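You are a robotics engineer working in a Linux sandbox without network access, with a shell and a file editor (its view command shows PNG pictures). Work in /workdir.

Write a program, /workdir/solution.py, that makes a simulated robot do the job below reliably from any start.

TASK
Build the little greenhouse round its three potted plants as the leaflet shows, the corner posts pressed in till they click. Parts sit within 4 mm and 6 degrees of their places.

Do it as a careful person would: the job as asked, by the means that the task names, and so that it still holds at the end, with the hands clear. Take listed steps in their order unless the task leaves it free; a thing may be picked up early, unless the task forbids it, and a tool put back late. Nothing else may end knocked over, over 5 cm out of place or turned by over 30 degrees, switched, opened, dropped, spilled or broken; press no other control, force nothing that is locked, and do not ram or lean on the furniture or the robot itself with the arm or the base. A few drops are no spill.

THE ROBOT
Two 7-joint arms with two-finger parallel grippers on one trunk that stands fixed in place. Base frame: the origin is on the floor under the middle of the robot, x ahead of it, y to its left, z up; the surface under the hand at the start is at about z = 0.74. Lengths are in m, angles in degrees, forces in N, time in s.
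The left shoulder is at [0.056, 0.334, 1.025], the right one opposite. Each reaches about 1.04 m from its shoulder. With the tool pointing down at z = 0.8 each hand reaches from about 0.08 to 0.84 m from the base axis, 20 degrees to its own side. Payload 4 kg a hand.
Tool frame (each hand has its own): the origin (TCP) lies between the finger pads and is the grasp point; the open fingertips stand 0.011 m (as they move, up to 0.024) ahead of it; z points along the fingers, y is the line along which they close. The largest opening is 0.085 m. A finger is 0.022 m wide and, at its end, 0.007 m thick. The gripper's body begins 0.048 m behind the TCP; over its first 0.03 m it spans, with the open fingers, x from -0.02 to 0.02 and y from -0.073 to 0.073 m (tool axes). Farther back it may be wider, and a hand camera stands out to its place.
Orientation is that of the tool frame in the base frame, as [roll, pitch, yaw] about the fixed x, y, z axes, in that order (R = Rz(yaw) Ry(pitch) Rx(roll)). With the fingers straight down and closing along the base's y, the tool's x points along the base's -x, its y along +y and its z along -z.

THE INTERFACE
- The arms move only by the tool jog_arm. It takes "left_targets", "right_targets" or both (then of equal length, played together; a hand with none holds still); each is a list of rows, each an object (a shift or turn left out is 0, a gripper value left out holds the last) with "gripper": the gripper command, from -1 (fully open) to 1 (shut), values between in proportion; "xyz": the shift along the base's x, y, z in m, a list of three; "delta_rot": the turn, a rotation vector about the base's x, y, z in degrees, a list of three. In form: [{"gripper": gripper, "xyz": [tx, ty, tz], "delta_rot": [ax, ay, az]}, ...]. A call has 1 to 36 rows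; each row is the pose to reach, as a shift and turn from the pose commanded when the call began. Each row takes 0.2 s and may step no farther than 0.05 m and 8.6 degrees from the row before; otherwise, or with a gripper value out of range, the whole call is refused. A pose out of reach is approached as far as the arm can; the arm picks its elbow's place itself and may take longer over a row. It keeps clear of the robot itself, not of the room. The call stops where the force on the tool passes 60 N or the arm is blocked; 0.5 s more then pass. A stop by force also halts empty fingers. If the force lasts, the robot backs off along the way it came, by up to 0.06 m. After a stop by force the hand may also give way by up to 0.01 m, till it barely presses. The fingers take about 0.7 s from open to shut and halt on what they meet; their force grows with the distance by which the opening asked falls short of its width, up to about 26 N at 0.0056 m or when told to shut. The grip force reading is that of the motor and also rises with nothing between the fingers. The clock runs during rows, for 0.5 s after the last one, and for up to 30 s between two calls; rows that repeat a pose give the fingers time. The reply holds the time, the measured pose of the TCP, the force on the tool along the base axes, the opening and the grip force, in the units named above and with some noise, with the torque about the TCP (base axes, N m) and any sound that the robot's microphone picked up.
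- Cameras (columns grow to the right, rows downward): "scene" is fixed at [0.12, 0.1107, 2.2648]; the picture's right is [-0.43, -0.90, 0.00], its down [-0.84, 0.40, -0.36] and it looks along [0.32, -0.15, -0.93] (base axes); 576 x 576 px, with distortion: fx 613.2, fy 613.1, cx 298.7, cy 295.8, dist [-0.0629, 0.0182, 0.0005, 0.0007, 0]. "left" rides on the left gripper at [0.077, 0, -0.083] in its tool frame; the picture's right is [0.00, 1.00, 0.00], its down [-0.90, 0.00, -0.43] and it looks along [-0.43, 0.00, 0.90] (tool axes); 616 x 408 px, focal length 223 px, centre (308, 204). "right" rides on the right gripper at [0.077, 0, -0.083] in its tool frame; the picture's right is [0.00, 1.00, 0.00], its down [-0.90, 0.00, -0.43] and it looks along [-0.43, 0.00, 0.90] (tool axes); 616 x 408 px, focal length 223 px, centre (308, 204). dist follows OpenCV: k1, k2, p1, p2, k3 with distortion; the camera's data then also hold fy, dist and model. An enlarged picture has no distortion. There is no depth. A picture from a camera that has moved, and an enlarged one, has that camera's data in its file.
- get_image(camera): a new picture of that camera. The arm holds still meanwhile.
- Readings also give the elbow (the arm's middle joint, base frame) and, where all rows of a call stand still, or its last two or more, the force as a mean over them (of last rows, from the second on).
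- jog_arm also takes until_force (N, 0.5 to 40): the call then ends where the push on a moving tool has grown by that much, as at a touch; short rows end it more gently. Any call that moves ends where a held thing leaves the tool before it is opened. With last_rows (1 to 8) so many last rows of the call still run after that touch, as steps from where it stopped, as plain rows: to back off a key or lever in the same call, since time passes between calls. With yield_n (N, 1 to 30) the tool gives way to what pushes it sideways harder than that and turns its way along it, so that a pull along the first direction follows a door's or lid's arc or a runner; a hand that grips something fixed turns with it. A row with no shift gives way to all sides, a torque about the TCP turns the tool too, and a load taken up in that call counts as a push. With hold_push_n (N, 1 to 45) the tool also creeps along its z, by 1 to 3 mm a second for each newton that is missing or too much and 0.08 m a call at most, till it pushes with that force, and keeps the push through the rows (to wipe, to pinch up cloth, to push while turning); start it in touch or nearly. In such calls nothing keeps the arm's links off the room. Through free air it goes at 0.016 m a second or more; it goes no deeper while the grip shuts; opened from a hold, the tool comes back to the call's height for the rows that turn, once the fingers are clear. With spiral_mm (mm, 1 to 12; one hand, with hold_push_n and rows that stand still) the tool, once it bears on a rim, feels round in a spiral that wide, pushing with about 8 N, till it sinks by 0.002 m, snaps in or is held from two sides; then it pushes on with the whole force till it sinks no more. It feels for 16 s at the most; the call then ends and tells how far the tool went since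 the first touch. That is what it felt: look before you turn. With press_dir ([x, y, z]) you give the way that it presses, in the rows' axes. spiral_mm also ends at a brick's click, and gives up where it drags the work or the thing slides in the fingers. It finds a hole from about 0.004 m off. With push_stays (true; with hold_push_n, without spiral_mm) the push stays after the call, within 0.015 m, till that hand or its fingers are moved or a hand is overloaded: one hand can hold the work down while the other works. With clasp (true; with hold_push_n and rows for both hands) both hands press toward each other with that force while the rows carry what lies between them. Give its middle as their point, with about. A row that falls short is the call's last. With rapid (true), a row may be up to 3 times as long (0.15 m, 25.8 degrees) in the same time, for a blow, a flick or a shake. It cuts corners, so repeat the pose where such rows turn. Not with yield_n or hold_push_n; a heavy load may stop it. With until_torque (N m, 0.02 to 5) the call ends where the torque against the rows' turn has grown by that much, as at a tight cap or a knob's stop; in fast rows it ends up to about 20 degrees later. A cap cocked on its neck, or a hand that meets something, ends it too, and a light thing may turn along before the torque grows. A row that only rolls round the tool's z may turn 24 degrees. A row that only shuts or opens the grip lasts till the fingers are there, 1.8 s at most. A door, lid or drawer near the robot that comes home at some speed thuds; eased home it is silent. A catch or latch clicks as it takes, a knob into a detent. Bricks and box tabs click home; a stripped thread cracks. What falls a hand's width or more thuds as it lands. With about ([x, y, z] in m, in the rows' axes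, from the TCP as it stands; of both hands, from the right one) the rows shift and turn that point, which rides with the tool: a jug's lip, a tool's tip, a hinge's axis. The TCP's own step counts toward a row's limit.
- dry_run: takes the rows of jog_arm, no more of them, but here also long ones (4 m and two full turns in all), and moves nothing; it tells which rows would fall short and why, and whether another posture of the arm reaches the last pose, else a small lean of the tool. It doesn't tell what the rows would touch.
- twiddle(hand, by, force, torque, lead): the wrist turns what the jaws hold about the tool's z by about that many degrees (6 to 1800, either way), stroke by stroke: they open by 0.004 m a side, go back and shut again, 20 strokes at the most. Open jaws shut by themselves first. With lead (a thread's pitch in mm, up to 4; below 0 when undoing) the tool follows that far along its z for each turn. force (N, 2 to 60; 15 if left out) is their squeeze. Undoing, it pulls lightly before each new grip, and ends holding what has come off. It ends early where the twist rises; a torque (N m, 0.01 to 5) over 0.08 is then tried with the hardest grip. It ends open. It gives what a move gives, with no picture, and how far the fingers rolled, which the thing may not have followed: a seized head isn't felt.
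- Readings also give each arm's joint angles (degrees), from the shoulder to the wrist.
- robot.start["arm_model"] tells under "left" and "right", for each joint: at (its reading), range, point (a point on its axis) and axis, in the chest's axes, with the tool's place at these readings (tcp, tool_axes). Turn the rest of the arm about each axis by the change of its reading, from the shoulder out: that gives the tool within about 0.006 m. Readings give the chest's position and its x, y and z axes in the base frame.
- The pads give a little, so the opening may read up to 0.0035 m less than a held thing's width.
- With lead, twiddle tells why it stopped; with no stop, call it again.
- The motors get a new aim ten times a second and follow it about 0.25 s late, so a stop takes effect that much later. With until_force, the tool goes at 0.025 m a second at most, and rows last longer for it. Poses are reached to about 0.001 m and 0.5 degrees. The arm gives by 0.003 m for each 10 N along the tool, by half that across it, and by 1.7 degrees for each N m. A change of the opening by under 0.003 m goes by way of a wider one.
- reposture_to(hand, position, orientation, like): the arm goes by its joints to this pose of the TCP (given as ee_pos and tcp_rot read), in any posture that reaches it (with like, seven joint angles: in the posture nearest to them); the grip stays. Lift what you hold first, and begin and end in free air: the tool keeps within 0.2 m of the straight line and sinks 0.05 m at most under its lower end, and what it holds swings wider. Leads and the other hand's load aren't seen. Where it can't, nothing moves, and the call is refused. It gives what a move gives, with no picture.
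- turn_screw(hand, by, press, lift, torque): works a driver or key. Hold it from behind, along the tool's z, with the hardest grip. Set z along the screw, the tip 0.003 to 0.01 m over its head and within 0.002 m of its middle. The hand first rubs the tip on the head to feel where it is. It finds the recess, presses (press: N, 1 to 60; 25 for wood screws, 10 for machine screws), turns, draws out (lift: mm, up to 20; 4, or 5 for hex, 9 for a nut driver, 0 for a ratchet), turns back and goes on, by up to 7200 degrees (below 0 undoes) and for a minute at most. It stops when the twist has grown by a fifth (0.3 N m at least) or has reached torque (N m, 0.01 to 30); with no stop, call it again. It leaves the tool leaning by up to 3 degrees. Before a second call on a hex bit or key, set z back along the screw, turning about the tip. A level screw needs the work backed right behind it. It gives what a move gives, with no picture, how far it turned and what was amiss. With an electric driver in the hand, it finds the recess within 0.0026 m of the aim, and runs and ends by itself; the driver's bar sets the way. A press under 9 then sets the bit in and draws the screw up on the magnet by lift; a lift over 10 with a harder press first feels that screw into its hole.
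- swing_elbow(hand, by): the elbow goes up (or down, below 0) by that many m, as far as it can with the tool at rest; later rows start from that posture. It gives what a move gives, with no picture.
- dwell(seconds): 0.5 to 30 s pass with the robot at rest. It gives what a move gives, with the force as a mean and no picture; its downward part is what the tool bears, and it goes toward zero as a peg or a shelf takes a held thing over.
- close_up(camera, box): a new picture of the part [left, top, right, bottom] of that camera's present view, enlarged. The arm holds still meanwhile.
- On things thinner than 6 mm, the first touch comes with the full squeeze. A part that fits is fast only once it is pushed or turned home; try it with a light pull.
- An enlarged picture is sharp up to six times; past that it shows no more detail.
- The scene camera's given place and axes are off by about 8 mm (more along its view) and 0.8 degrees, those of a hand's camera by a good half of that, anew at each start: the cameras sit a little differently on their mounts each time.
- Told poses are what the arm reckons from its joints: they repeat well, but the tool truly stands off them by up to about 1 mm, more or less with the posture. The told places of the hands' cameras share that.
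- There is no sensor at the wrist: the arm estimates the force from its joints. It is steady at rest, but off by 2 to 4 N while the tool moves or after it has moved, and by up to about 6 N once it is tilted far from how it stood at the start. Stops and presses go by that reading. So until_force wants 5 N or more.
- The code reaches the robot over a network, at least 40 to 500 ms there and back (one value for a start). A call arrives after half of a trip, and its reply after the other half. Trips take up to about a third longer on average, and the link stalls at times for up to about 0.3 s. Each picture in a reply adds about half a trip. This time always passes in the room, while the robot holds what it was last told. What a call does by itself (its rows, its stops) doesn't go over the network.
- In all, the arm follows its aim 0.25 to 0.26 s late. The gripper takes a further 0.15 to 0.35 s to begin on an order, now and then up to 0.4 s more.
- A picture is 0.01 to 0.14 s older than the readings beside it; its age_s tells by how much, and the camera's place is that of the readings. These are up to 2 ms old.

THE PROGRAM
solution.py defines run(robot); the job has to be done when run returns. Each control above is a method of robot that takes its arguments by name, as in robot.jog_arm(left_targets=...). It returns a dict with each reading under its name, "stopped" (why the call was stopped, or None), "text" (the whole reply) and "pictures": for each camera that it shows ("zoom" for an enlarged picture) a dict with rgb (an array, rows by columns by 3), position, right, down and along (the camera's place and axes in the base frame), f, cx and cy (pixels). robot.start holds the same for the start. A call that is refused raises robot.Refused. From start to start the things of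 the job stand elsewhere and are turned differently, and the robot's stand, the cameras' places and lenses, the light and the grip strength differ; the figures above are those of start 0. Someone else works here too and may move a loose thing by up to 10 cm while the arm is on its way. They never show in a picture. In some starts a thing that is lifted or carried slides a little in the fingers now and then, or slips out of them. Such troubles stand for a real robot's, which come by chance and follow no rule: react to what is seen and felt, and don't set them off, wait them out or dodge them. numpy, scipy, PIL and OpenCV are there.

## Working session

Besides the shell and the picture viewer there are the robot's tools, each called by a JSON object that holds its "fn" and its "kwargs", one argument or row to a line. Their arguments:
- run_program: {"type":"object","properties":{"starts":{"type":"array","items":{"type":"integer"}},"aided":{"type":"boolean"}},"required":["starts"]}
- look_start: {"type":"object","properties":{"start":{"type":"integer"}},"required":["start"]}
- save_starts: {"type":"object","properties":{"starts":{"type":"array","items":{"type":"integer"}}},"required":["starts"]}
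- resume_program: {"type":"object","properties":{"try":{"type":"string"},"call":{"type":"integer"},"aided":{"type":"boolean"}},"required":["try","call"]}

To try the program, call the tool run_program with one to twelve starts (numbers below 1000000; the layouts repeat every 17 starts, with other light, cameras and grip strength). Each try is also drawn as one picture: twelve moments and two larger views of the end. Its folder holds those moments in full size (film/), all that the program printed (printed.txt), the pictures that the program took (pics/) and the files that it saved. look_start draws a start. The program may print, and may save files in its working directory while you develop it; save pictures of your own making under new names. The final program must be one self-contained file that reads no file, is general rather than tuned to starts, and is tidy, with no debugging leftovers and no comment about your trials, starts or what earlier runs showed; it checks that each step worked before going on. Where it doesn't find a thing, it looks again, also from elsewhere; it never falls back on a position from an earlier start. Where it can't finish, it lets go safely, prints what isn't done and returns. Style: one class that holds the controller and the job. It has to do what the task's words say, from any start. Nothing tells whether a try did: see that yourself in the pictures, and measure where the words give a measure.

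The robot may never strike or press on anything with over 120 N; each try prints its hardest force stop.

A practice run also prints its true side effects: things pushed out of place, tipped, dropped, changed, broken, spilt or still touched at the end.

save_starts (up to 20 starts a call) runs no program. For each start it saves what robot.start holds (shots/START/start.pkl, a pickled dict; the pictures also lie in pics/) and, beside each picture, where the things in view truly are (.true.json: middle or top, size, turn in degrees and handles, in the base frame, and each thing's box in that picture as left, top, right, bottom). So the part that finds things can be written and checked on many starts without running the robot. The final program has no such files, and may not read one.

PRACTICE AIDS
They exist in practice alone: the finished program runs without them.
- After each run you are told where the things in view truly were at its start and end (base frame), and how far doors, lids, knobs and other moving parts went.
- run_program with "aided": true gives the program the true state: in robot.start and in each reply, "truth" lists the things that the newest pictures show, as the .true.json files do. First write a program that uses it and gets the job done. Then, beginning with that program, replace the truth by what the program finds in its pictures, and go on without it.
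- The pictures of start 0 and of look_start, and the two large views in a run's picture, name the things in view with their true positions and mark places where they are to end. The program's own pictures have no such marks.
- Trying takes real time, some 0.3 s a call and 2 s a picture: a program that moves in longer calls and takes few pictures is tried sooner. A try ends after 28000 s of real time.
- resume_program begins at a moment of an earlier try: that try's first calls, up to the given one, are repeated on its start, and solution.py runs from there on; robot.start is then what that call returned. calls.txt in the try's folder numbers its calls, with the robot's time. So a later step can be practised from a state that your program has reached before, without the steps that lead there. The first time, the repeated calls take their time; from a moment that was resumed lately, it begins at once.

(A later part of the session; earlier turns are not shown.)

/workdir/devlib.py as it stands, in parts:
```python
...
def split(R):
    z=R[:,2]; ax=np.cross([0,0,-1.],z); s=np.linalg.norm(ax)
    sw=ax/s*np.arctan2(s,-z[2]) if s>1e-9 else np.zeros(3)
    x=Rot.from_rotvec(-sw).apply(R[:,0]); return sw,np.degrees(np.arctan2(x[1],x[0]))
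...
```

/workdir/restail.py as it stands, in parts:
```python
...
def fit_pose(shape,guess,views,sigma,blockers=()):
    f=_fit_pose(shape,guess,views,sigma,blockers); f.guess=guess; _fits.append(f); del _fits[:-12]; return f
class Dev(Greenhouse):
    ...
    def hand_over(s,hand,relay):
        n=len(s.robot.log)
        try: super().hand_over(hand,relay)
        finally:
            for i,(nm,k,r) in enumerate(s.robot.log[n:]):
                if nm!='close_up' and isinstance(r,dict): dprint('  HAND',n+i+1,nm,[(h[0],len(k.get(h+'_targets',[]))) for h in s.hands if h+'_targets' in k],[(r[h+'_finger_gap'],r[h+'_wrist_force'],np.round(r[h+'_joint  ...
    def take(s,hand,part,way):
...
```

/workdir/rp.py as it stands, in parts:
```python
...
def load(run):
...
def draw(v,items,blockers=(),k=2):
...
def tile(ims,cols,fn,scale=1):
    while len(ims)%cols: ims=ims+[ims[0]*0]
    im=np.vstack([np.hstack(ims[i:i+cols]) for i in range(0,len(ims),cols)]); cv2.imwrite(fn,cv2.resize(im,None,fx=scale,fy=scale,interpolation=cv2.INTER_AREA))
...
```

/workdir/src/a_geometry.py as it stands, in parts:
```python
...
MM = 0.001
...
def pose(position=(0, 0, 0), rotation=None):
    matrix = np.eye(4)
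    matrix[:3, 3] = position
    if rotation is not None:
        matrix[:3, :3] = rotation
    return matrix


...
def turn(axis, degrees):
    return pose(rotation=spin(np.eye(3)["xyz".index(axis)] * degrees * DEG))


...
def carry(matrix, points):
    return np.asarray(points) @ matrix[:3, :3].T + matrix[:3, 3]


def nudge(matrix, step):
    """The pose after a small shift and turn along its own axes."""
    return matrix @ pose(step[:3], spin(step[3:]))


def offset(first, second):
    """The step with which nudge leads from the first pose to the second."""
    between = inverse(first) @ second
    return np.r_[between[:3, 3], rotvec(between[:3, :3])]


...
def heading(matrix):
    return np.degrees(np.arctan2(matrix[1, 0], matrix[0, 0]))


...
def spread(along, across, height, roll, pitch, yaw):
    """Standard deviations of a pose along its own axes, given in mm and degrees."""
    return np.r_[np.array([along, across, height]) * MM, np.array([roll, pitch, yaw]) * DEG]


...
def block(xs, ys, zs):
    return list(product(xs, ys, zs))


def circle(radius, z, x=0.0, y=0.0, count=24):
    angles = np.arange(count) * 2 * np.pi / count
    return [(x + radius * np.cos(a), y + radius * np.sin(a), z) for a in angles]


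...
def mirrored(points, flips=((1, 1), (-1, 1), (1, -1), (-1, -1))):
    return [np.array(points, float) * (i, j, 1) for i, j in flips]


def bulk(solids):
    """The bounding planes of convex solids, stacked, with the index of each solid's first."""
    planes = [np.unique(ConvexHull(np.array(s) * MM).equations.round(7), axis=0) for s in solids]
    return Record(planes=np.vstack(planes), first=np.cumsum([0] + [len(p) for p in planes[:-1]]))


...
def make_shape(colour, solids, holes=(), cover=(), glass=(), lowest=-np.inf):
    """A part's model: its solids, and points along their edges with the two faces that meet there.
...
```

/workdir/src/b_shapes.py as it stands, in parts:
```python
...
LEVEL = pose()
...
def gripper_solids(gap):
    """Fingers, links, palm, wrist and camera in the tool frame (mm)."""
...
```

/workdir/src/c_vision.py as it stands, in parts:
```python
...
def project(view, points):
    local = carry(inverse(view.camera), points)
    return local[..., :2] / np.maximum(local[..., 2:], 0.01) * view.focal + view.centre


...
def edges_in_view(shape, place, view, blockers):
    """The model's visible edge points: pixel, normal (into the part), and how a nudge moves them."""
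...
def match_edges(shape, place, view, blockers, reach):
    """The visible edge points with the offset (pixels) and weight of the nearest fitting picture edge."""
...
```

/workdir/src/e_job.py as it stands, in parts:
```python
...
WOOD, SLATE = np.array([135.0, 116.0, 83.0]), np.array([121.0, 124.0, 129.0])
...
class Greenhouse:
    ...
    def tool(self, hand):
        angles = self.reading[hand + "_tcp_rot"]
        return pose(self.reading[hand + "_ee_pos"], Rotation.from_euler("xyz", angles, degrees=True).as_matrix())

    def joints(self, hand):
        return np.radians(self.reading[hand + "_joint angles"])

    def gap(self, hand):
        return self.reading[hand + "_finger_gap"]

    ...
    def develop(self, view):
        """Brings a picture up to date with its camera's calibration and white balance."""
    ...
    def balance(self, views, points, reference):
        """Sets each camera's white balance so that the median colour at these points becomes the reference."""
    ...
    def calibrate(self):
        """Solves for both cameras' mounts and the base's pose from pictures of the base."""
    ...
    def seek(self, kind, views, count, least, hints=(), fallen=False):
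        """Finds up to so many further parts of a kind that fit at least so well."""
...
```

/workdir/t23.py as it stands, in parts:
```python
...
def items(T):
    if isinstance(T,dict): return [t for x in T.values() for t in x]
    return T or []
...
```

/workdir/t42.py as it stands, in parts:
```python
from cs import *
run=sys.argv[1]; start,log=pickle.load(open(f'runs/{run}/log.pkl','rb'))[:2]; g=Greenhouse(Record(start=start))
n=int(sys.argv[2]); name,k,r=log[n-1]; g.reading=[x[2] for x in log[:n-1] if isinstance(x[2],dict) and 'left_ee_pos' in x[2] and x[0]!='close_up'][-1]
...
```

```bash
cd /workdir && cat > t90.py <<'E'
# replay of the calibration
from cs import *
def views_of(run):
    d=f'/workdir/runs/{run}'; start,log=pickle.load(open(d+'/log.pkl','rb'))[:2]
    g=Greenhouse(Record(start=start)); files=sorted(glob.glob(d+'/pics/*_zoom.png'),key=lambda f:int(f.split('/')[-1].split('_')[0])); V=[]
    if len(files)!=sum(n=='close_up' and isinstance(r,dict) for n,k,r in log): return None
    for i,(n,k,r) in enumerate(log):
        if not isinstance(r,dict): continue
        if n=='close_up':
            f=files.pop(0); h=k['camera']; P=r['pictures']['zoom']; tool=g.tool(h)
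            V.append(Record(hand=h,tool=tool,gap=g.gap(h),focal=P['f'],centre=np.array([P['cx'],P['cy']]),call=i+1,file=f,lenience=0,truth=r.get('truth'),box=k['box'],grippers=[(bulk(gripper_solids(g.gap(n))[:7]),g.tool(n)) for n in g.hands]))
            if len(V)==21: break
        elif 'left_ee_pos' in r: g.reading=r
    for v in V: v.rgb=cv2.imread(v.file)[:,:,::-1].copy(); g.develop(v)
    return g,V
def true_base(V):
    for v in V:
        for t in v.truth or []:
            if t['name']=='slate base': return t
def prepare(run):
    x=views_of(run)
    if not x: return None
    g,V=x; t=true_base(V)
    if not t: return None
    over=V[1:13]; cal=V[13:]
    if [v.hand for v in cal]!=['right']*4+['left']*4: return None
    g.balance(over, np.array(block(np.linspace(0.45, 0.8, 20), np.linspace(-0.5, 0.5, 50), [g.table])), WOOD)
    g.seek('base',over,1,.3); g.base=g.parts[0]
    g.base.pose = pose(g.base.pose[:3, 3]) @ turn("z", heading(g.base.pose) % 180 - 180)
    for v in cal: v.lenience=.45; g.develop(v)
    return g,cal,t
if __name__=='__main__':
    for run in sys.argv[1:]:
        x=prepare(run)
        if not x: print(run,'skip'); continue
        g,cal,t=x; it=iter(cal); g.view_from=lambda *a:None; g.look_at=lambda *a:next(it)
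        m0={h:s.mount for h,s in g.hands.items()}; b0=g.base.pose
        g.calibrate()
        S=np.array([1000]*3+[57.3]*3)
        print(run,'base',(g.base.pose[:3,3]-t['centre'])*1000,'before',(b0[:3,3]-t['centre'])*1000,[ (offset(m0[h],g.hands[h].mount)*S).round(1).tolist() for h in g.hands])
        if len(sys.argv)<4:
            print(t)
            for v in cal:
                g.develop(v); f=fit_pose(g.shapes['base'],g.base.pose,[v],spread(7,7,10,.6,.6,1.5)); print(v.hand,round(f.quality,2),offset(g.base.pose,f.pose)*S)
            tile([draw(v,[(g.shapes['base'],g.base.pose)],k=1) for v in cal],3,'v/a.png')
E
time python3 t90.py 042_start523 042_start513
```

```text
042_start523 base [1.449 1.077 4.219] before [ 4.146 -4.938 -2.237] [[-3.1, -0.3, 2.5, -0.3, 0.5, 0.4], [-7.4, 3.5, -6.2, 0.5, 0.1, -0.6]]
{'name': 'slate base', 'centre': [0.575, 0.035, 0.756], 'size': [0.24, 0.15, 0.032], 'yaw': -90.0, 'tilt': 0, 'foot_top_z': [0.74, 0.772]}
right 1.0 [ 0.975  0.373 -1.89   0.092  0.478 -0.179]
right 0.97 [ 0.317  0.242 -0.414  0.648  0.592  0.076]
right 0.99 [ 0.083  0.806  0.706  0.788  0.298 -0.012]
right 1.0 [-0.537  0.673 -0.564  0.34  -0.308  0.179]
left 1.0 [ 0.871 -1.261 -0.565 -0.382  0.338 -0.19 ]
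left 1.0 [-0.761 -0.43   0.303 -0.436 -0.086  0.115]
left 0.99 [-0.251 -0.308  0.381 -0.263 -0.444 -0.013]
left 0.99 [-1.084 -0.291  1.062  0.369 -0.309 -0.021]
042_start513 base [0.12  0.098 5.876] before [-1.271  3.071  4.733] [[2.7, -4.6, -2.2, -0.4, 0.0, 0.1], [-2.9, -7.6, -7.3, 0.1, -0.4, -0.1]]
{'name': 'slate base', 'centre': [0.625, 0.085, 0.756], 'size': [0.24, 0.15, 0.032], 'yaw': -90.0, 'tilt': 0, 'foot_top_z': [0.74, 0.772]}
right 0.99 [ 0.227 -0.091  0.126 -0.003  0.142 -0.026]
right 0.98 [-0.144  0.17   0.192  0.027  0.015  0.01 ]
right 1.0 [ 0.075 -0.048 -0.219 -0.061 -0.003  0.035]
right 1.0 [ 0.008  0.164 -0.261  0.089 -0.061 -0.025]
left 1.0 [-0.036  0.007  0.241 -0.107 -0.101  0.037]
left 1.0 [-0.147 -0.056  0.208 -0.082 -0.06   0.041]
left 1.0 [-0.004 -0.093 -0.092 -0.131 -0.088 -0.01 ]
left 1.0 [-0.243  0.162  0.055  0.132 -0.025 -0.052]
real	0m5.773s
user	0m5.544s
sys	0m0.148s
```

```bash
cd /workdir && python3 t90.py 042_start523 >/dev/null; python3 t90.py $(cd runs; ls -d 03[3-8]_* 02[0-4]_* 019_* 017_*) 2>&1 | cut -c1-200
```

```text
017_start208 base [-0.591 -0.814  5.858] before [-3.943  6.365 12.133] [[1.8, -1.3, -8.3, -0.1, 0.1, -0.0], [4.1, -1.2, 5.9, 0.4, 0.4, 0.0]]
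017_start209 base [-0.412 -0.277  4.906] before [5.317 2.695 8.02 ] [[0.5, 4.3, 3.8, -0.1, 0.3, 0.1], [-1.2, 2.9, -7.4, -0.1, 0.6, 0.1]]
017_start210 base [ 0.42  -0.017  5.079] before [1.696 1.131 8.647] [[5.4, 1.4, 5.8, 0.2, 0.1, 0.1], [1.7, 2.0, 4.6, 0.1, -0.2, 0.1]]
017_start211 base [-0.251 -0.005  5.504] before [-0.075 -7.503 -2.323] [[1.7, -2.0, -0.5, -0.3, -0.2, 0.2], [-6.3, 2.0, -7.7, 0.1, -0.1, -0.0]]
017_start212 base [-0.309 -0.135  5.791] before [-1.021  1.099  2.768] [[1.9, 4.4, 2.9, -0.2, -0.2, 0.0], [1.4, -2.2, -3.3, -0.2, -0.1, 0.1]]
017_start213 base [-0.054 -0.319  5.175] before [3.324 5.096 0.037] [[4.6, 1.2, 4.5, -0.2, 0.6, -0.1], [3.3, 2.2, -5.5, -0.3, 0.2, 0.1]]
017_start214 base [-0.715 -0.07   5.189] before [ 0.604 -6.04   0.388] [[1.2, -2.3, 1.5, -0.0, 0.3, 0.4], [-5.5, -1.9, 9.1, -0.4, -0.4, 0.0]]
017_start215 base [ 0.673 -0.166  5.315] before [4.435 5.783 5.372] [[2.1, 2.2, 1.6, -0.5, 0.5, -0.1], [1.6, 3.3, 2.0, 0.2, 0.5, -0.0]]
017_start216 base [-0.398 -0.357  5.982] before [ 2.236  0.936 -2.951] [[0.7, 1.9, -6.3, 0.0, 0.2, -0.0], [-6.0, 0.3, 2.1, -0.4, 0.3, -0.0]]
017_start217 base [-0.051  0.067  5.607] before [2.658 3.9   7.08 ] [[2.7, 3.8, 2.9, 0.1, 0.4, -0.5], [2.3, -0.0, 0.0, 0.2, 0.0, 0.5]]
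017_start218 base [-0.677  0.129  5.684] before [ 2.12  -8.194 10.102] [[-6.5, 3.0, 4.5, -0.1, -0.2, 0.1], [-1.6, 0.1, -5.1, 0.3, 0.3, -0.0]]
017_start219 base [ 0.226 -0.377  5.103] before [-5.733 -4.993  1.357] [[-2.2, -3.0, -3.4, 0.2, -0.0, -0.4], [1.3, -1.8, 3.2, 0.7, 0.0, -0.0]]
019_start220 base [0.489 0.074 5.314] before [-1.289  9.712  4.907] [[6.1, 0.6, 1.1, 0.5, 0.6, 0.1], [-0.2, 2.7, -6.3, -0.1, -0.4, 0.1]]
019_start221 base [ 0.034 -0.281  5.061] before [ 0.697 -6.532 -3.651] [[1.3, -3.0, -3.5, -0.0, -0.4, -0.1], [2.1, 3.1, -8.9, -0.0, -0.2, -0.2]]
019_start222 base [-0.025 -0.194  6.315] before [-4.125  1.787  5.121] [[-1.4, -3.7, 4.5, -0.2, 0.2, 0.2], [2.3, -3.7, -1.7, 0.1, -0.0, 0.3]]
019_start223 base [-0.265 -0.371  5.809] before [-4.904 -3.398  4.565] [[-1.8, 0.9, -6.1, 0.2, -0.4, 0.1], [-3.4, -6.8, -2.3, -0.4, 0.1, 0.1]]
019_start224 base [0.201 0.018 5.661] before [ 4.791 -2.376 12.239] [[-6.2, 3.6, 7.2, -0.1, 0.4, -0.2], [3.2, -0.1, 9.0, -0.6, -0.1, 0.2]]
019_start225 base [-0.631  0.508  5.213] before [ 0.695 -7.344  4.943] [[-4.6, 0.7, -3.9, 0.3, 0.3, -0.3], [-6.1, 3.3, 0.6, 0.2, -0.4, 0.1]]
019_start226 base [-0.279 -0.079  5.487] before [-0.886 -0.65   2.036] [[-1.5, -2.2, 0.2, 0.1, 0.2, -0.6], [-3.6, 2.6, -4.6, 0.1, 0.4, 0.1]]
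019_start227 base [-0.818 -0.875  6.226] before [-1.786 -3.008  2.513] [[-1.1, -0.6, -5.2, -0.3, -0.3, 0.3], [-2.8, -0.6, -2.6, 0.2, 0.3, -0.3]]
020_start231 base [ 0.079 -0.256  5.784] before [-4.804 -4.244 -0.707] [[-3.1, -3.7, -5.3, 0.1, 0.0, -0.2], [-0.2, -1.8, -7.4, 0.4, 0.2, -0.2]]
020_start232 base [-0.278 -0.444  5.662] before [-0.236  2.5   -2.708] [[1.6, -2.1, -9.4, -0.4, 0.0, 0.3], [4.4, -0.1, -2.1, 0.6, -0.1, -0.1]]
020_start233 base [0.39  0.361 4.787] before [ 0.535  0.002 -2.415] [[0.5, -0.7, -7.5, 0.0, 0.0, -0.1], [0.7, 5.4, 2.4, 0.1, -0.1, 0.3]]
020_start234 base [-0.586 -0.318  6.307] before [-4.406  1.14  -1.187] [[1.6, -3.8, -7.5, -0.1, 0.2, -0.9], [-0.8, 0.3, 0.0, 0.2, -0.1, 0.5]]
020_start235 base [ 0.007 -0.475  5.677] before [-3.65   1.249 12.798] [[-0.4, -5.6, 8.8, -0.0, 0.0, 0.2], [1.3, 3.6, 1.3, 0.2, 0.4, -0.2]]
020_start236 base [ 0.505 -0.721  6.158] before [-0.499  2.216  7.432] [[3.8, -2.3, 0.3, -0.2, -0.0, -0.2], [2.7, 2.2, -6.3, -0.5, 0.3, 0.1]]
020_start237 base [ 0.107 -0.199  5.753] before [5.503 2.865 9.422] [[1.6, 4.2, 3.2, -0.2, 0.1, -0.1], [3.4, -2.7, -4.5, 0.0, 0.0, 0.2]]
020_start238 base [-0.122 -0.173  5.599] before [0.595 2.862 9.499] [[3.9, -0.7, 1.9, -0.3, -0.1, 0.2], [-1.7, 1.1, -10.9, 0.0, -0.0, -0.1]]
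021_start240 base [-0.127 -0.461  4.646] before [-6.171  1.078  1.861] [[1.4, 1.9, 3.1, 0.3, 0.3, -0.1], [2.7, -4.2, -3.8, 0.2, -0.3, 0.1]]
021_start241 base [-0.745 -0.32   4.949] before [-2.662  1.818  8.835] [[3.0, -0.0, 4.3, 0.2, 0.0, -0.2], [0.1, -4.3, -8.3, -0.1, -0.3, -0.1]]
021_start242 base [ 0.461 -1.039  5.956] before [ 6.598 -2.949  8.281] [[2.1, -4.9, -1.8, -0.1, 0.3, -0.4], [-0.9, 7.3, 3.6, 0.5, -0.1, -0.1]]
021_start243 base [0.215 0.184 5.322] before [ 4.533 -1.484  6.43 ] [[2.7, 3.5, 7.5, -0.1, -0.1, 0.2], [0.0, 1.4, 2.2, -0.2, -0.4, -0.2]]
021_start244 base [0.241 0.03  4.785] before [ 2.416 -0.656  1.662] [[-0.1, -3.2, 6.1, 0.0, 0.4, -0.1], [-2.7, 1.9, -3.5, -0.2, 0.3, -0.2]]
021_start245 base [-0.278  0.211  5.474] before [-1.456  6.644  4.417] [[-0.8, 2.4, 6.3, 0.1, 0.2, -0.1], [3.8, -1.5, -2.0, -0.1, 0.3, 0.3]]
Traceback (most recent call last):
  File "/workdir/t90.py", line 34, in <module>
    x=prepare(run)
  File "/workdir/t90.py", line 21, in prepare
    x=views_of(run)
  File "/workdir/t90.py", line 4, in views_of
    d=f'/workdir/runs/{run}'; start,log=pickle.load(open(d+'/log.pkl','rb'))[:2]
                                                    ~~~~^^^^^^^^^^^^^^^^^^^
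FileNotFoundError: [Errno 2] No such file or directory: '/workdir/runs/022_start300/log.pkl'
```

View /workdir/v/a.png

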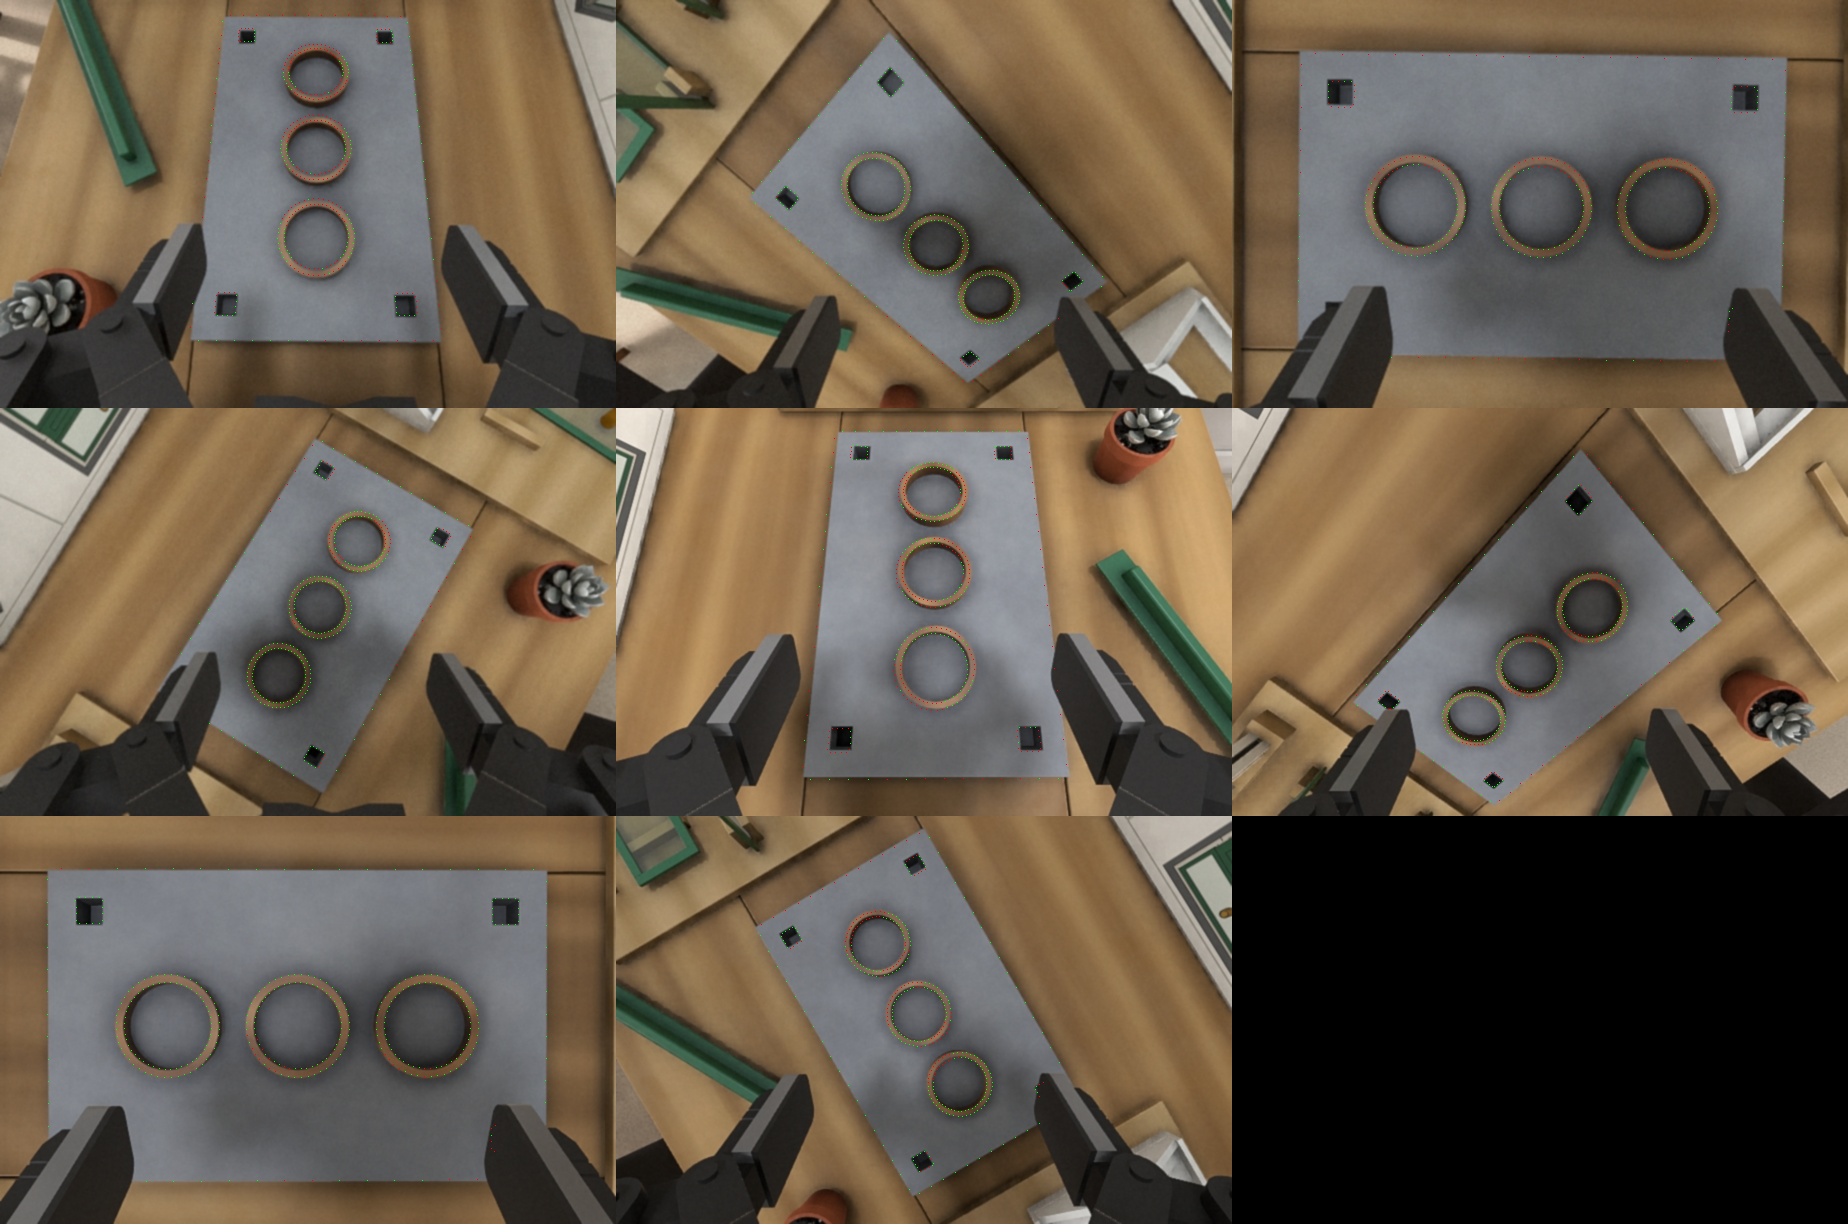

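```bash
cd /workdir && cat src/d_arms.py && cat > t91.py <<'E'
from t90 import *
S=np.array([1000]*3+[57.3]*3)
def sightings(run):
    g,cal,t=prepare(run); shape=g.shapes['base']
    start,log=pickle.load(open(f'runs/{run}/log.pkl','rb'))[:2]
    g.balance(cal, carry(g.base.pose, np.array(block(range(-80, 81, 10), (-45, 45), [0])) * MM), SLATE)
    out=[]
    for view in cal:
        fit = fit_pose(shape, g.base.pose, [view], spread(7, 7, 10, 0.6, 0.6, 1.5))
        found = fit.matches[0]; good = (found.weight > 0.1) & (np.abs(found.offset) < 1.2)
        r=[r for n,k,r in log[:view.call] if isinstance(r,dict) and 'left_ee_pos' in r][-1]
        view.joints=np.radians(r[view.hand+'_joint angles']); view.reading=r
        out.append((view, found.points[good], project(view, carry(fit.pose, found.points[good])),fit))
    return g,out,t
if __name__=='__main__':
  for run in sys.argv[1:]:
    g,sg,t=sightings(run); names=list(g.hands)
    for v,p,px,f in sg: print(v.hand,np.degrees(v.joints).round(0),v.reading[v.hand+'_wrist_force'],(offset(g.base.pose,f.pose)*S).round(2))
    for model in ('plain','focal','perarm','tiltfree'):
        sigma=np.r_[np.tile(spread(8, 8, 12, 1, 1, 1), 2), spread(20, 20, 10, *([.05]*2 if model!='tiltfree' else [1,1]), 5), np.tile(spread(3,3,3,.5,.5,.5),2)*(1 if model=='perarm' else 1e-4),np.ones(6)*(.02 if model=='focal' else 1e-7)]
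        def misses(steps):
            steps = steps.reshape(6, 6); parts = [steps.ravel() / sigma]
            for view, points, pixels,_ in sg:
                i=names.index(view.hand)
                camera = view.tool @ nudge(g.hands[view.hand].mount, steps[i])
                trial = Record(camera=camera, focal=view.focal*(1+steps[5,i]), centre=view.centre)
                parts.append((project(trial, carry(nudge(nudge(g.base.pose, steps[2]),steps[3+i]), points)) - pixels).ravel()* 3 / np.sqrt(len(points)))
            return np.concatenate(parts)
        r=least_squares(misses,np.zeros(36),x_scale=sigma); st=r.x.reshape(6,6)
        print(run,model,'cost',round(2*r.cost,1),'base',((nudge(g.base.pose,st[2])[:3,3]-t['centre'])*1000-(0,0,6)).round(1),(st[2,3:5]*57.3).round(2),'mounts',(st[:2]*S).round(1).tolist(),(st[3:5]*S).round(2).tolist() if model=='perarm' else '',st[5,:2].round(4))
E
python3 t91.py 042_start523 042_start513
```

```text
# ---------------------------------------------------------------- arms

DOWN = pose(rotation=np.diag([1.0, -1.0, -1.0]))    # fingers down, camera on the far side


def upright_tool(position, yaw=0.0, lean=0.0):
    """A tool pose; with lean above 0 the fingers point toward the camera's side."""
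    return pose(position) @ turn("z", yaw) @ DOWN @ turn("y", lean)


def swing_and_yaw(tool):
    """Splits an orientation into a yaw about the vertical and the swing away from it."""
    axis = np.cross(-UP, tool[:3, 2])
    swing = unit(axis) * np.arctan2(np.linalg.norm(axis), -tool[2, 2])
    return swing, heading(pose(rotation=spin(-swing)) @ tool)


def path(start, end, stride, yaw=None):
    """Poses from start to end, a row apart. The hand never rolls through camera-toward-the-robot."""
    (swing, start_yaw), (end_swing, end_yaw) = swing_and_yaw(start), swing_and_yaw(end)
    if yaw is not None:
        start_yaw += 360 * round((yaw - start_yaw) / 360)
    if abs((end_yaw - start_yaw + 180) % 360 - 180) < 30 and yaw is None:
        end_yaw = start_yaw + (end_yaw - start_yaw + 180) % 360 - 180
    angle = np.linalg.norm(end_swing - swing) / DEG + abs(end_yaw - start_yaw)
    count = 1 + int(np.linalg.norm(end[:3, 3] - start[:3, 3]) / stride + angle / 8.4)    # the last joint may need both
    return [pose(start[:3, 3] + (end - start)[:3, 3] * t, spin(swing + (end_swing - swing) * t))
            @ turn("z", start_yaw + (end_yaw - start_yaw) * t) @ DOWN for t in np.arange(1, count + 1) / count]


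def make_arm(start, hand):
    model, chest = start["arm_model"][hand], pose(start["chest position"], np.array(start["chest axes"]).T)
    points = carry(chest, model["point"])
    tool = chest @ pose(model["tcp"], Rotation.from_matrix(np.array(model["tool_axes"]).T).as_matrix())
    return Record(at=np.radians(model["at"]), limits=np.radians(model["range"]), points=points, tool=tool,
                  axes=unit(np.array(model["axis"]) @ chest[:3, :3].T), way=np.sign(model["axis"][0][2]),
                  lengths=np.linalg.norm(np.diff([points[1], points[3], points[5], tool[:3, 3]], axis=0), axis=1))


def forward(arm, joints):
    """The tool's pose, the joints' places and the Jacobian at these joint angles."""
    chain, points, axes = pose(), [], []
    for point, axis, angle in zip(arm.points, arm.axes, joints - arm.at):
        points.append(carry(chain, point))
        axes.append(chain[:3, :3] @ axis)
        rotation = spin(axis * angle)
        chain = chain @ pose(point - rotation @ point, rotation)
    tool, points, axes = chain @ arm.tool, np.array(points), np.array(axes)
    return tool, points, np.vstack([np.cross(axes, tool[:3, 3] - points).T, axes.T])


def follow(arm, joints, target):
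    """The joints after a jog to a near pose (least joint motion), the joints' places, and the miss."""
    for _ in range(4):
        tool, points, jacobian = forward(arm, joints)
        error = np.r_[(target - tool)[:3, 3], rotvec(target[:3, :3] @ tool[:3, :3].T)]
        joints = joints + jacobian.T @ np.linalg.solve(jacobian @ jacobian.T + 1e-4 * np.eye(6), error)
        joints = np.clip(joints, *arm.limits.T)
    return joints, points, np.linalg.norm(error * (1, 1, 1, 0.1, 0.1, 0.1))


def swivel(points):
    """By how many degrees the elbow has swung round from straight up, given the joints' places."""
    line = unit(points[5] - points[1])
    return np.degrees(np.arccos(np.clip(unit(np.cross(line, points[3] - points[1])) @ unit(np.cross(line, UP)), -1, 1)))


def links(elbow, wrist, tool):
    """Points along the forearm and the hand, and in the hand's camera."""
    return np.vstack([np.linspace(elbow, wrist, 4), np.linspace(wrist, tool[:3, 3], 5), carry(tool, (0.06, 0, -0.1))])


def apart(first, second):
    return np.linalg.norm(first[:, None] - second, axis=2).min()


def elbow_up(arm, tool):
    """Joint angles (degrees) that reach a pose with the elbow straight up, and the elbow's and wrist's places."""
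    upper, lower, hand = arm.lengths
    wrist = tool[:3, 3] - hand * tool[:3, 2]
    line = wrist - arm.points[1]
    span = np.clip(np.linalg.norm(line), upper - lower + MM, upper + lower - 1e-6)
    azimuth = np.arctan2(line[1], line[0])
    rise = np.arctan2(line[2], np.hypot(*line[:2])) + np.arccos((upper ** 2 + span ** 2 - lower ** 2) / (2 * upper * span))
    bend = np.pi - np.arccos((upper ** 2 + lower ** 2 - span ** 2) / (2 * upper * lower))
    forearm = spin(UP * azimuth) @ (np.cos(rise - bend), 0, np.sin(rise - bend))
    elbow_axis, wrist_axis = spin(UP * azimuth)[:, 1], unit(np.cross(forearm, tool[:3, 2]))

    def angle(first, second, about):
        return np.arctan2(np.cross(first, second) @ about, first @ second)
    return np.degrees([arm.way * azimuth, np.pi / 2 - rise, 0, bend, -arm.way * angle(elbow_axis, wrist_axis, forearm),
                       angle(forearm, tool[:3, 2], wrist_axis),
                       -arm.way * angle(wrist_axis, -tool[:3, 1], tool[:3, 2])]), wrist - lower * forearm, wrist


def strain(arm, tool, fold=130):
    """How awkward a pose is for the arm, whose elbow may fold so far: 0 when easy, over 10 when out of the question."""
    joints, elbow, wrist = elbow_up(arm, tool)
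    stretch = np.linalg.norm(wrist - arm.points[1]) - arm.lengths[:2].sum()
    excess = np.array([(stretch + 0.035) / 0.008, (joints[3] - fold) / 2.3, (abs(joints[4]) - 90) / 20,
                       (24 - joints[5]) / 6, (joints[5] - 100) / 4, (abs(joints[6]) - 135) / 9,
                       (arm.wall + 0.13 - wrist[1]) / 0.012, (0.26 - apart(links(elbow, wrist, tool), arm.other)) / 0.015])
    return np.sum(np.maximum(excess, 0) ** 2)


right [-12.  50. -33.  90. -30.  41. 103.] [1.2, -0.5, 3.3] [-8.33  4.88 -0.97 -0.07  0.06 -0.23]
right [38. 50.  8. 57. -8. 69. 15.] [0.3, 0.1, 0.6] [-0.02  2.06 -0.24  0.46  0.21 -0.03]
right [ 64.  39.  32.  90.  -5.  36. -38.] [0.3, 0.6, -1.1] [ 1.23 -0.56  0.9   0.38  0.36 -0.12]
right [  55.   62.   10.   40.   19.   89. -111.] [1.4, 1.1, 0.0] [-1.32 -7.29 -0.17  0.23  0.11  0.08]
left [-20.  52. -36.  89. -25.  45. 105.] [0.4, 1.6, 0.0] [-4.89 -5.04  8.49 -0.1   0.07  0.81]
left [30. 45.  2. 66. -3. 64. 17.] [1.8, 0.1, -2.4] [-4.74 -2.64  8.63  0.1   0.13  0.78]
left [ 57.  34.  26.  99.   2.  30. -39.] [1.3, -1.0, 0.1] [-5.22 -2.07  9.33 -0.01  0.05  0.84]
left [ 63.  56.  44.  61. -10.  75. -91.] [1.9, -3.1, -0.5] [-7.46 -1.71 10.03  0.15  0.17  0.83]
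042_start523 plain cost 183.7 base [ 1.4  1.1 -1.8] [0.01 0.01] mounts [[-3.1, -0.3, 2.5, -0.3, 0.5, 0.4], [-7.4, 3.5, -6.2, 0.5, 0.1, -0.6]]  [ 0. -0.]
042_start523 focal cost 174.7 base [ 1.4  1.1 -1.8] [0.01 0.02] mounts [[-3.0, -0.0, -4.3, -0.2, 0.5, 0.3], [-7.2, 3.0, 0.7, 0.4, 0.0, -0.7]]  [ 0.029 -0.029]
042_start523 perarm cost 36.9 base [ 1.5  1.  -1.9] [0. 0.] mounts [[-1.4, 1.7, 0.8, 0.0, 0.0, 0.2], [-6.5, 1.7, -5.1, 0.2, -0.0, -0.4]] [[-0.6, -0.93, 1.85, 0.02, 0.14, 0.16], [0.47, 0.87, -1.28, 0.25, 0.19, -0.15]] [ 0. -0.]
042_start523 tiltfree cost 182.1 base [ 1.4  1.1 -1.8] [0.16 0.25] mounts [[-2.6, -0.4, 2.4, -0.3, 0.4, 0.3], [-7.0, 4.1, -6.2, 0.6, -0.0, -0.7]]  [ 0. -0.]
right [  6.  51. -10.  76. -47.  53. 107.] [0.7, -0.4, -0.8] [ 8.58  5.94 -8.3   0.28 -0.01 -0.38]
right [ 44.  56.  25.  45. -24.  72.  19.] [-0.8, -1.1, -0.8] [13.1  -2.16 -3.45  0.16 -0.32 -0.14]
right [ 68.  50.  45.  72. -23.  49. -29.] [1.1, -1.7, -1.8] [ 7.77 -6.96 -6.19 -0.18 -0.37 -0.19]
right [ 57.  56.  11.  52.  22.  69. -88.] [0.4, -0.7, -0.7] [ 3.33 -7.41 -6.97 -0.17 -0.3  -0.29]
left [-19.  53. -26.  78. -30.  58. 110.] [-0.5, -0.3, 0.0] [ 0.95  4.21 -1.66 -0.12 -0.47  0.03]
left [27. 47.  8. 62. -9. 67. 27.] [0.8, -0.7, 0.8] [-1.66  0.85  0.24  0.15 -0.26 -0.  ]
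left [ 49.  34.  28.  98.  -8.  29. -22.] [0.3, -1.3, 1.2] [ 0.14 -1.6  -1.11  0.16 -0.05 -0.01]
left [  47.   52.   11.   61.   22.   74. -107.] [0.1, -0.6, 0.6] [ 3.65 -2.24 -1.31  0.26  0.29 -0.06]
042_start513 plain cost 7.5 base [ 0.1  0.1 -0.1] [-0. -0.] mounts [[2.7, -4.6, -2.2, -0.4, 0.0, 0.1], [-2.9, -7.6, -7.3, 0.1, -0.4, -0.1]]  [ 0. -0.]
042_start513 focal cost 7.1 base [ 0.1  0.1 -0.1] [-0.  0.] mounts [[2.7, -4.6, -3.1, -0.4, 0.0, 0.1], [-2.9, -7.7, -5.2, 0.1, -0.4, -0.1]]  [ 0.004 -0.009]
042_start513 perarm cost 4.7 base [ 0.1  0.1 -0.2] [-0.  0.] mounts [[2.7, -4.5, -2.6, -0.4, 0.0, 0.1], [-2.8, -7.6, -6.8, 0.1, -0.4, -0.1]] [[-0.08, 0.03, 0.51, -0.07, -0.05, 0.02], [0.15, 0.0, -0.41, -0.02, 0.05, -0.02]] [-0. -0.]
042_start513 tiltfree cost 7.4 base [ 0.1  0.1 -0.1] [-0.1 -0. ] mounts [[2.6, -4.8, -2.2, -0.4, 0.0, 0.1], [-2.9, -7.7, -7.3, 0.1, -0.4, -0.1]]  [ 0. -0.]
```

```bash
cd /workdir && cat > t92.py <<'E'
from t90 import *
def calibrated(run):
    x=prepare(run)
    if not x: return None
    g,cal,t=x; it=iter(cal); g.view_from=lambda *a:None; g.look_at=lambda *a:next(it); g.m0={h:s.mount for h,s in g.hands.items()}
    g.calibrate()
    for v in cal: g.develop(v); v.grippers=[]
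    return g,cal,t
if __name__=='__main__':
    ims=[]
    for run in sys.argv[1:]:
        g,cal,t=calibrated(run)
        for v in (cal[0],cal[4]):
            k=4; im=cv2.resize(np.clip(v.image*1.6,0,255).astype('u1')[:,:,::-1].copy(),None,fx=k,fy=k,interpolation=cv2.INTER_CUBIC)
            sh=make_shape('any',gripper_solids(v.gap)[:2]); e=edges_in_view(sh,v.tool,v,[])
            for u in e.pixels: cv2.circle(im,tuple(((u+.5)*k-.5).round().astype(int).tolist()),2,(0,255,0),-1)
            for s in (-1,1):
                c=(project(v,carry(v.tool,[(0,s*.048,0)]))[0]*k).astype(int); x0=np.clip(c[0]-230,0,616*k-460); y0=np.clip(c[1]-250,0,408*k-560)
                ims.append(im[y0:y0+560,x0:x0+460])
    tile(ims,4,'v/a.png')
E
python3 t92.py 042_start513 042_start523
```

```text
(no output)
```

View /workdir/v/a.png

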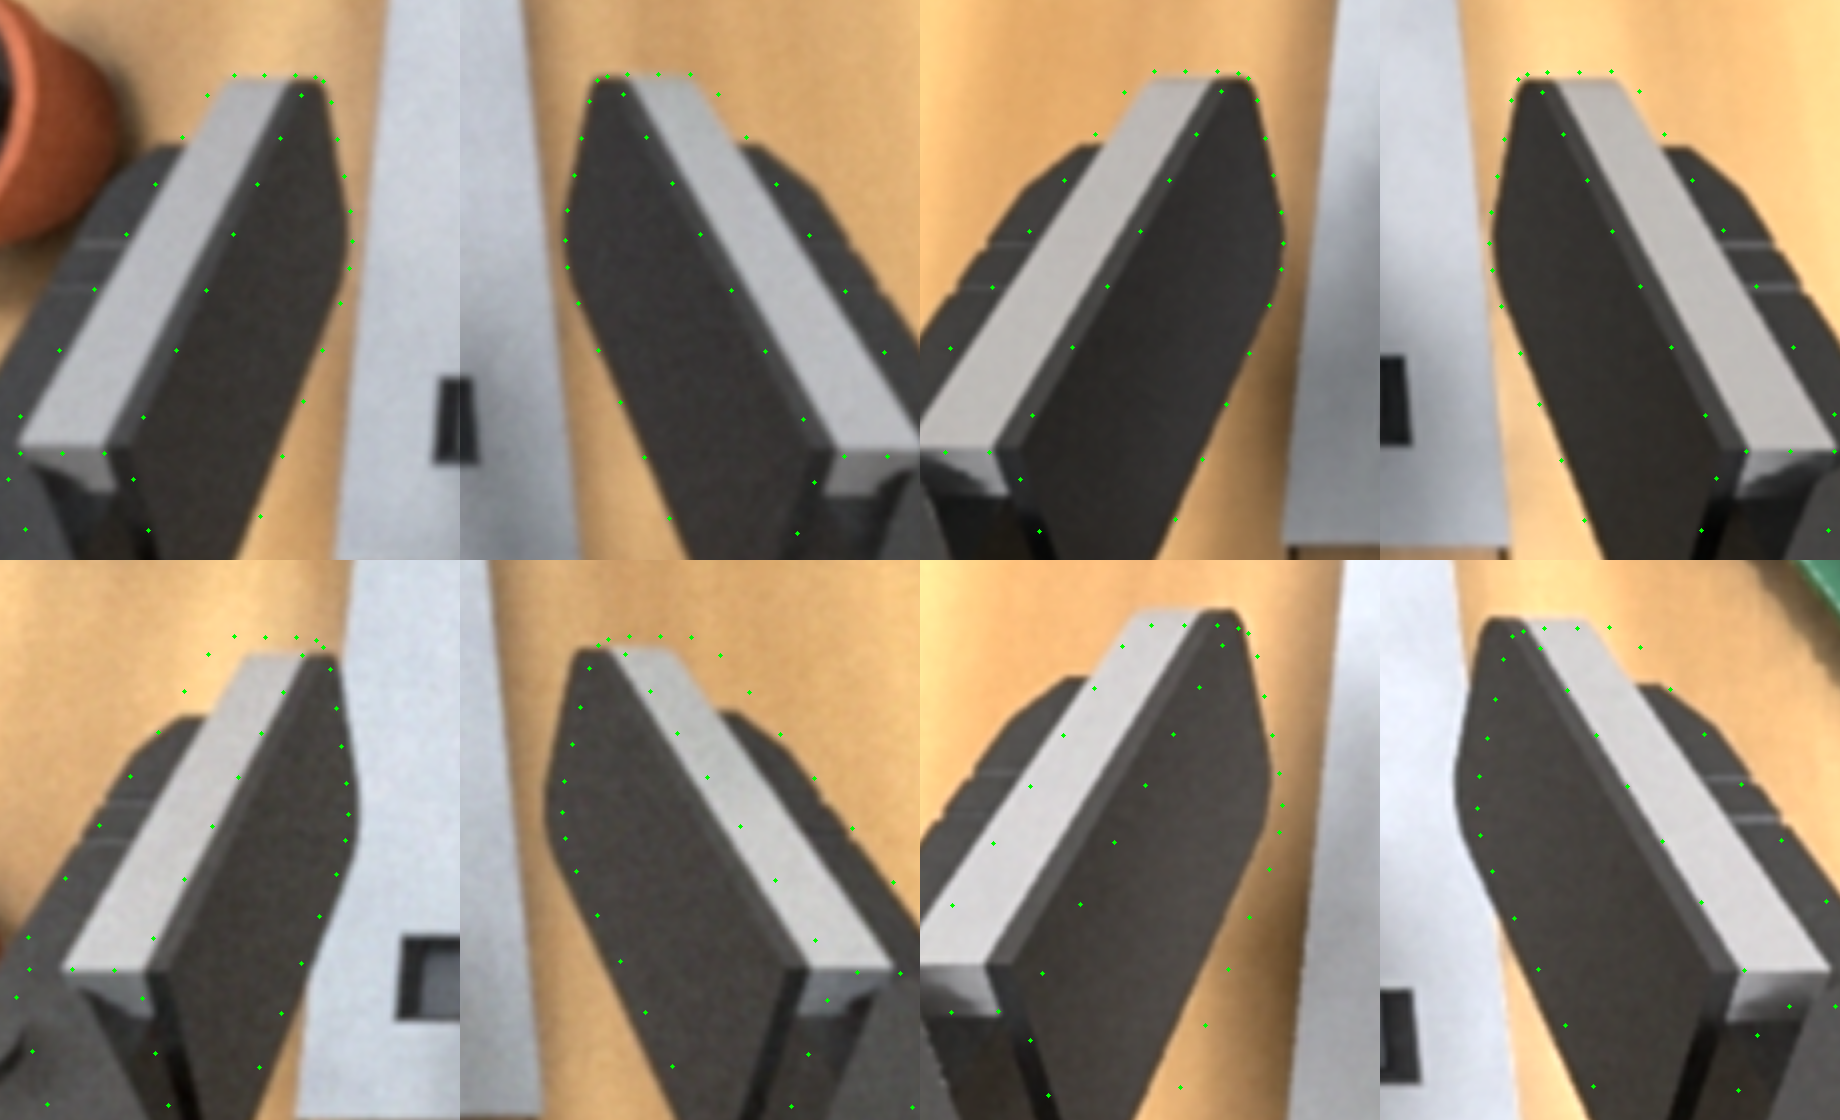

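```bash
cd /workdir && cat > t93.py <<'E'
# cache: calibrated mounts + views for all aided runs
from t92 import *
import os
out={}
for d in sorted(glob.glob('runs/*/log.pkl')):
    run=d.split('/')[1]
    if int(run[:3])<12: continue
    try:
        x=prepare(run)
    except Exception as e: print(run,'err',repr(e)); continue
    if not x: continue
    g,cal,t=x; m0={h:s.mount for h,s in g.hands.items()}; b0=g.base.pose
    it=iter(cal); g.view_from=lambda *a:None; g.look_at=lambda *a:next(it)
    try: g.calibrate()
    except Setback as e: print(run,e); continue
    log=pickle.load(open(d,'rb'))[1]
    for v in cal:
        r=[r for n,k,r in log[:v.call] if isinstance(r,dict) and 'left_ee_pos' in r][-1]; v.joints=np.radians(r[v.hand+'_joint angles'])
    key=run.split('start')[1]
    out[key]=dict(run=run,m0=m0,m1={h:s.mount for h,s in g.hands.items()},gain={h:s.gain for h,s in g.hands.items()},b0=b0,b1=g.base.pose,t=t,arms={h:s.arm for h,s in g.hands.items()},
       views=[{k:x for k,x in vars(v).items() if k not in('rgb','image','clear','truth')} for v in cal])
pickle.dump(out,open('calib.pkl','wb')); print(len(out))
E
time python3 t93.py
```

```text
89
real	3m12.453s
user	3m7.254s
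sys	0m2.104s
```

```bash
cd /workdir && cat > t94.py <<'E'
from cs import *
C=pickle.load(open('calib.pkl','rb')); S=np.array([1000]*3+[57.3]*3)
def get_views(c,hand=None):
    out=[]
    for d in c['views']:
        if hand and d['hand']!=hand: continue
        v=Record(**d); v.rgb=cv2.imread(v.file)[:,:,::-1].copy(); v.image=cv2.GaussianBlur((v.rgb*c['gain'][v.hand]).astype(np.float32),(0,0),.7); out.append(v)
    return out
def finger_shape(half=42.65,rubber=1.3,thick=6.5,w=11,tip=11,length=37.5,r=3.5):
    def slab(width,faces): 
        return block((-w,width),faces,(tip-length,tip-r))+block((-w+r*.3,width-r*.3),faces,(tip-r*.3,))+block((r-w,width-r),faces,(tip,))
    sides=((1,1),(1,-1))
    return make_shape('any',mirrored(slab(w-.4,(half,half+rubber)),sides)+mirrored(slab(w,(half+rubber,half+thick)),sides))
def own(views,mount): return [Record(**{**vars(v),'camera':mount,'grippers':[]}) for v in views]
if __name__=='__main__':
    sh=finger_shape(); ims=[]
    for key in sys.argv[1:]:
        c=C[key]
        for h in('left','right'):
            V=own(get_views(c,h),c['m1'][h]); f=fit_pose(sh,LEVEL,V,spread(4,4,5,.3,.3,.3)); print(key,h,round(f.quality,2),round(f.agreement,2),offset(LEVEL,f.pose)*S)
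            v=V[0]; k=4; im=cv2.resize(np.clip(v.image*1.6,0,255).astype('u1')[:,:,::-1].copy(),None,fx=k,fy=k,interpolation=cv2.INTER_CUBIC)
            m=match_edges(sh,f.pose,v,[],2)
            for u,o,w in zip(m.pixels,m.offset,m.weight): cv2.circle(im,tuple(((u+.5)*k-.5).round().astype(int).tolist()),2,(0,255,0) if w>.1 and abs(o)<1 else (0,0,255),-1)
            for s in (-1,1):
                cc=(project(v,[(0,s*.048,0)])[0]*k).astype(int); x0=np.clip(cc[0]-230,0,616*k-460); y0=np.clip(cc[1]-250,0,408*k-560)
                ims.append(im[y0:y0+560,x0:x0+460])
    tile(ims,4,'v/a.png')
E
python3 t94.py 513 523
```

```text
513 left 0.77 0.34 [ 0.198  0.128 -0.218  0.003 -0.017  0.05 ]
513 right 0.77 0.31 [ 0.309 -0.202 -0.377  0.026 -0.127  0.065]
523 left 0.73 0.33 [ 0.654 -1.689  1.82  -0.388 -0.11   0.029]
523 right 0.82 0.31 [-2.907 -0.179  2.906  0.066  0.121 -0.09 ]
```

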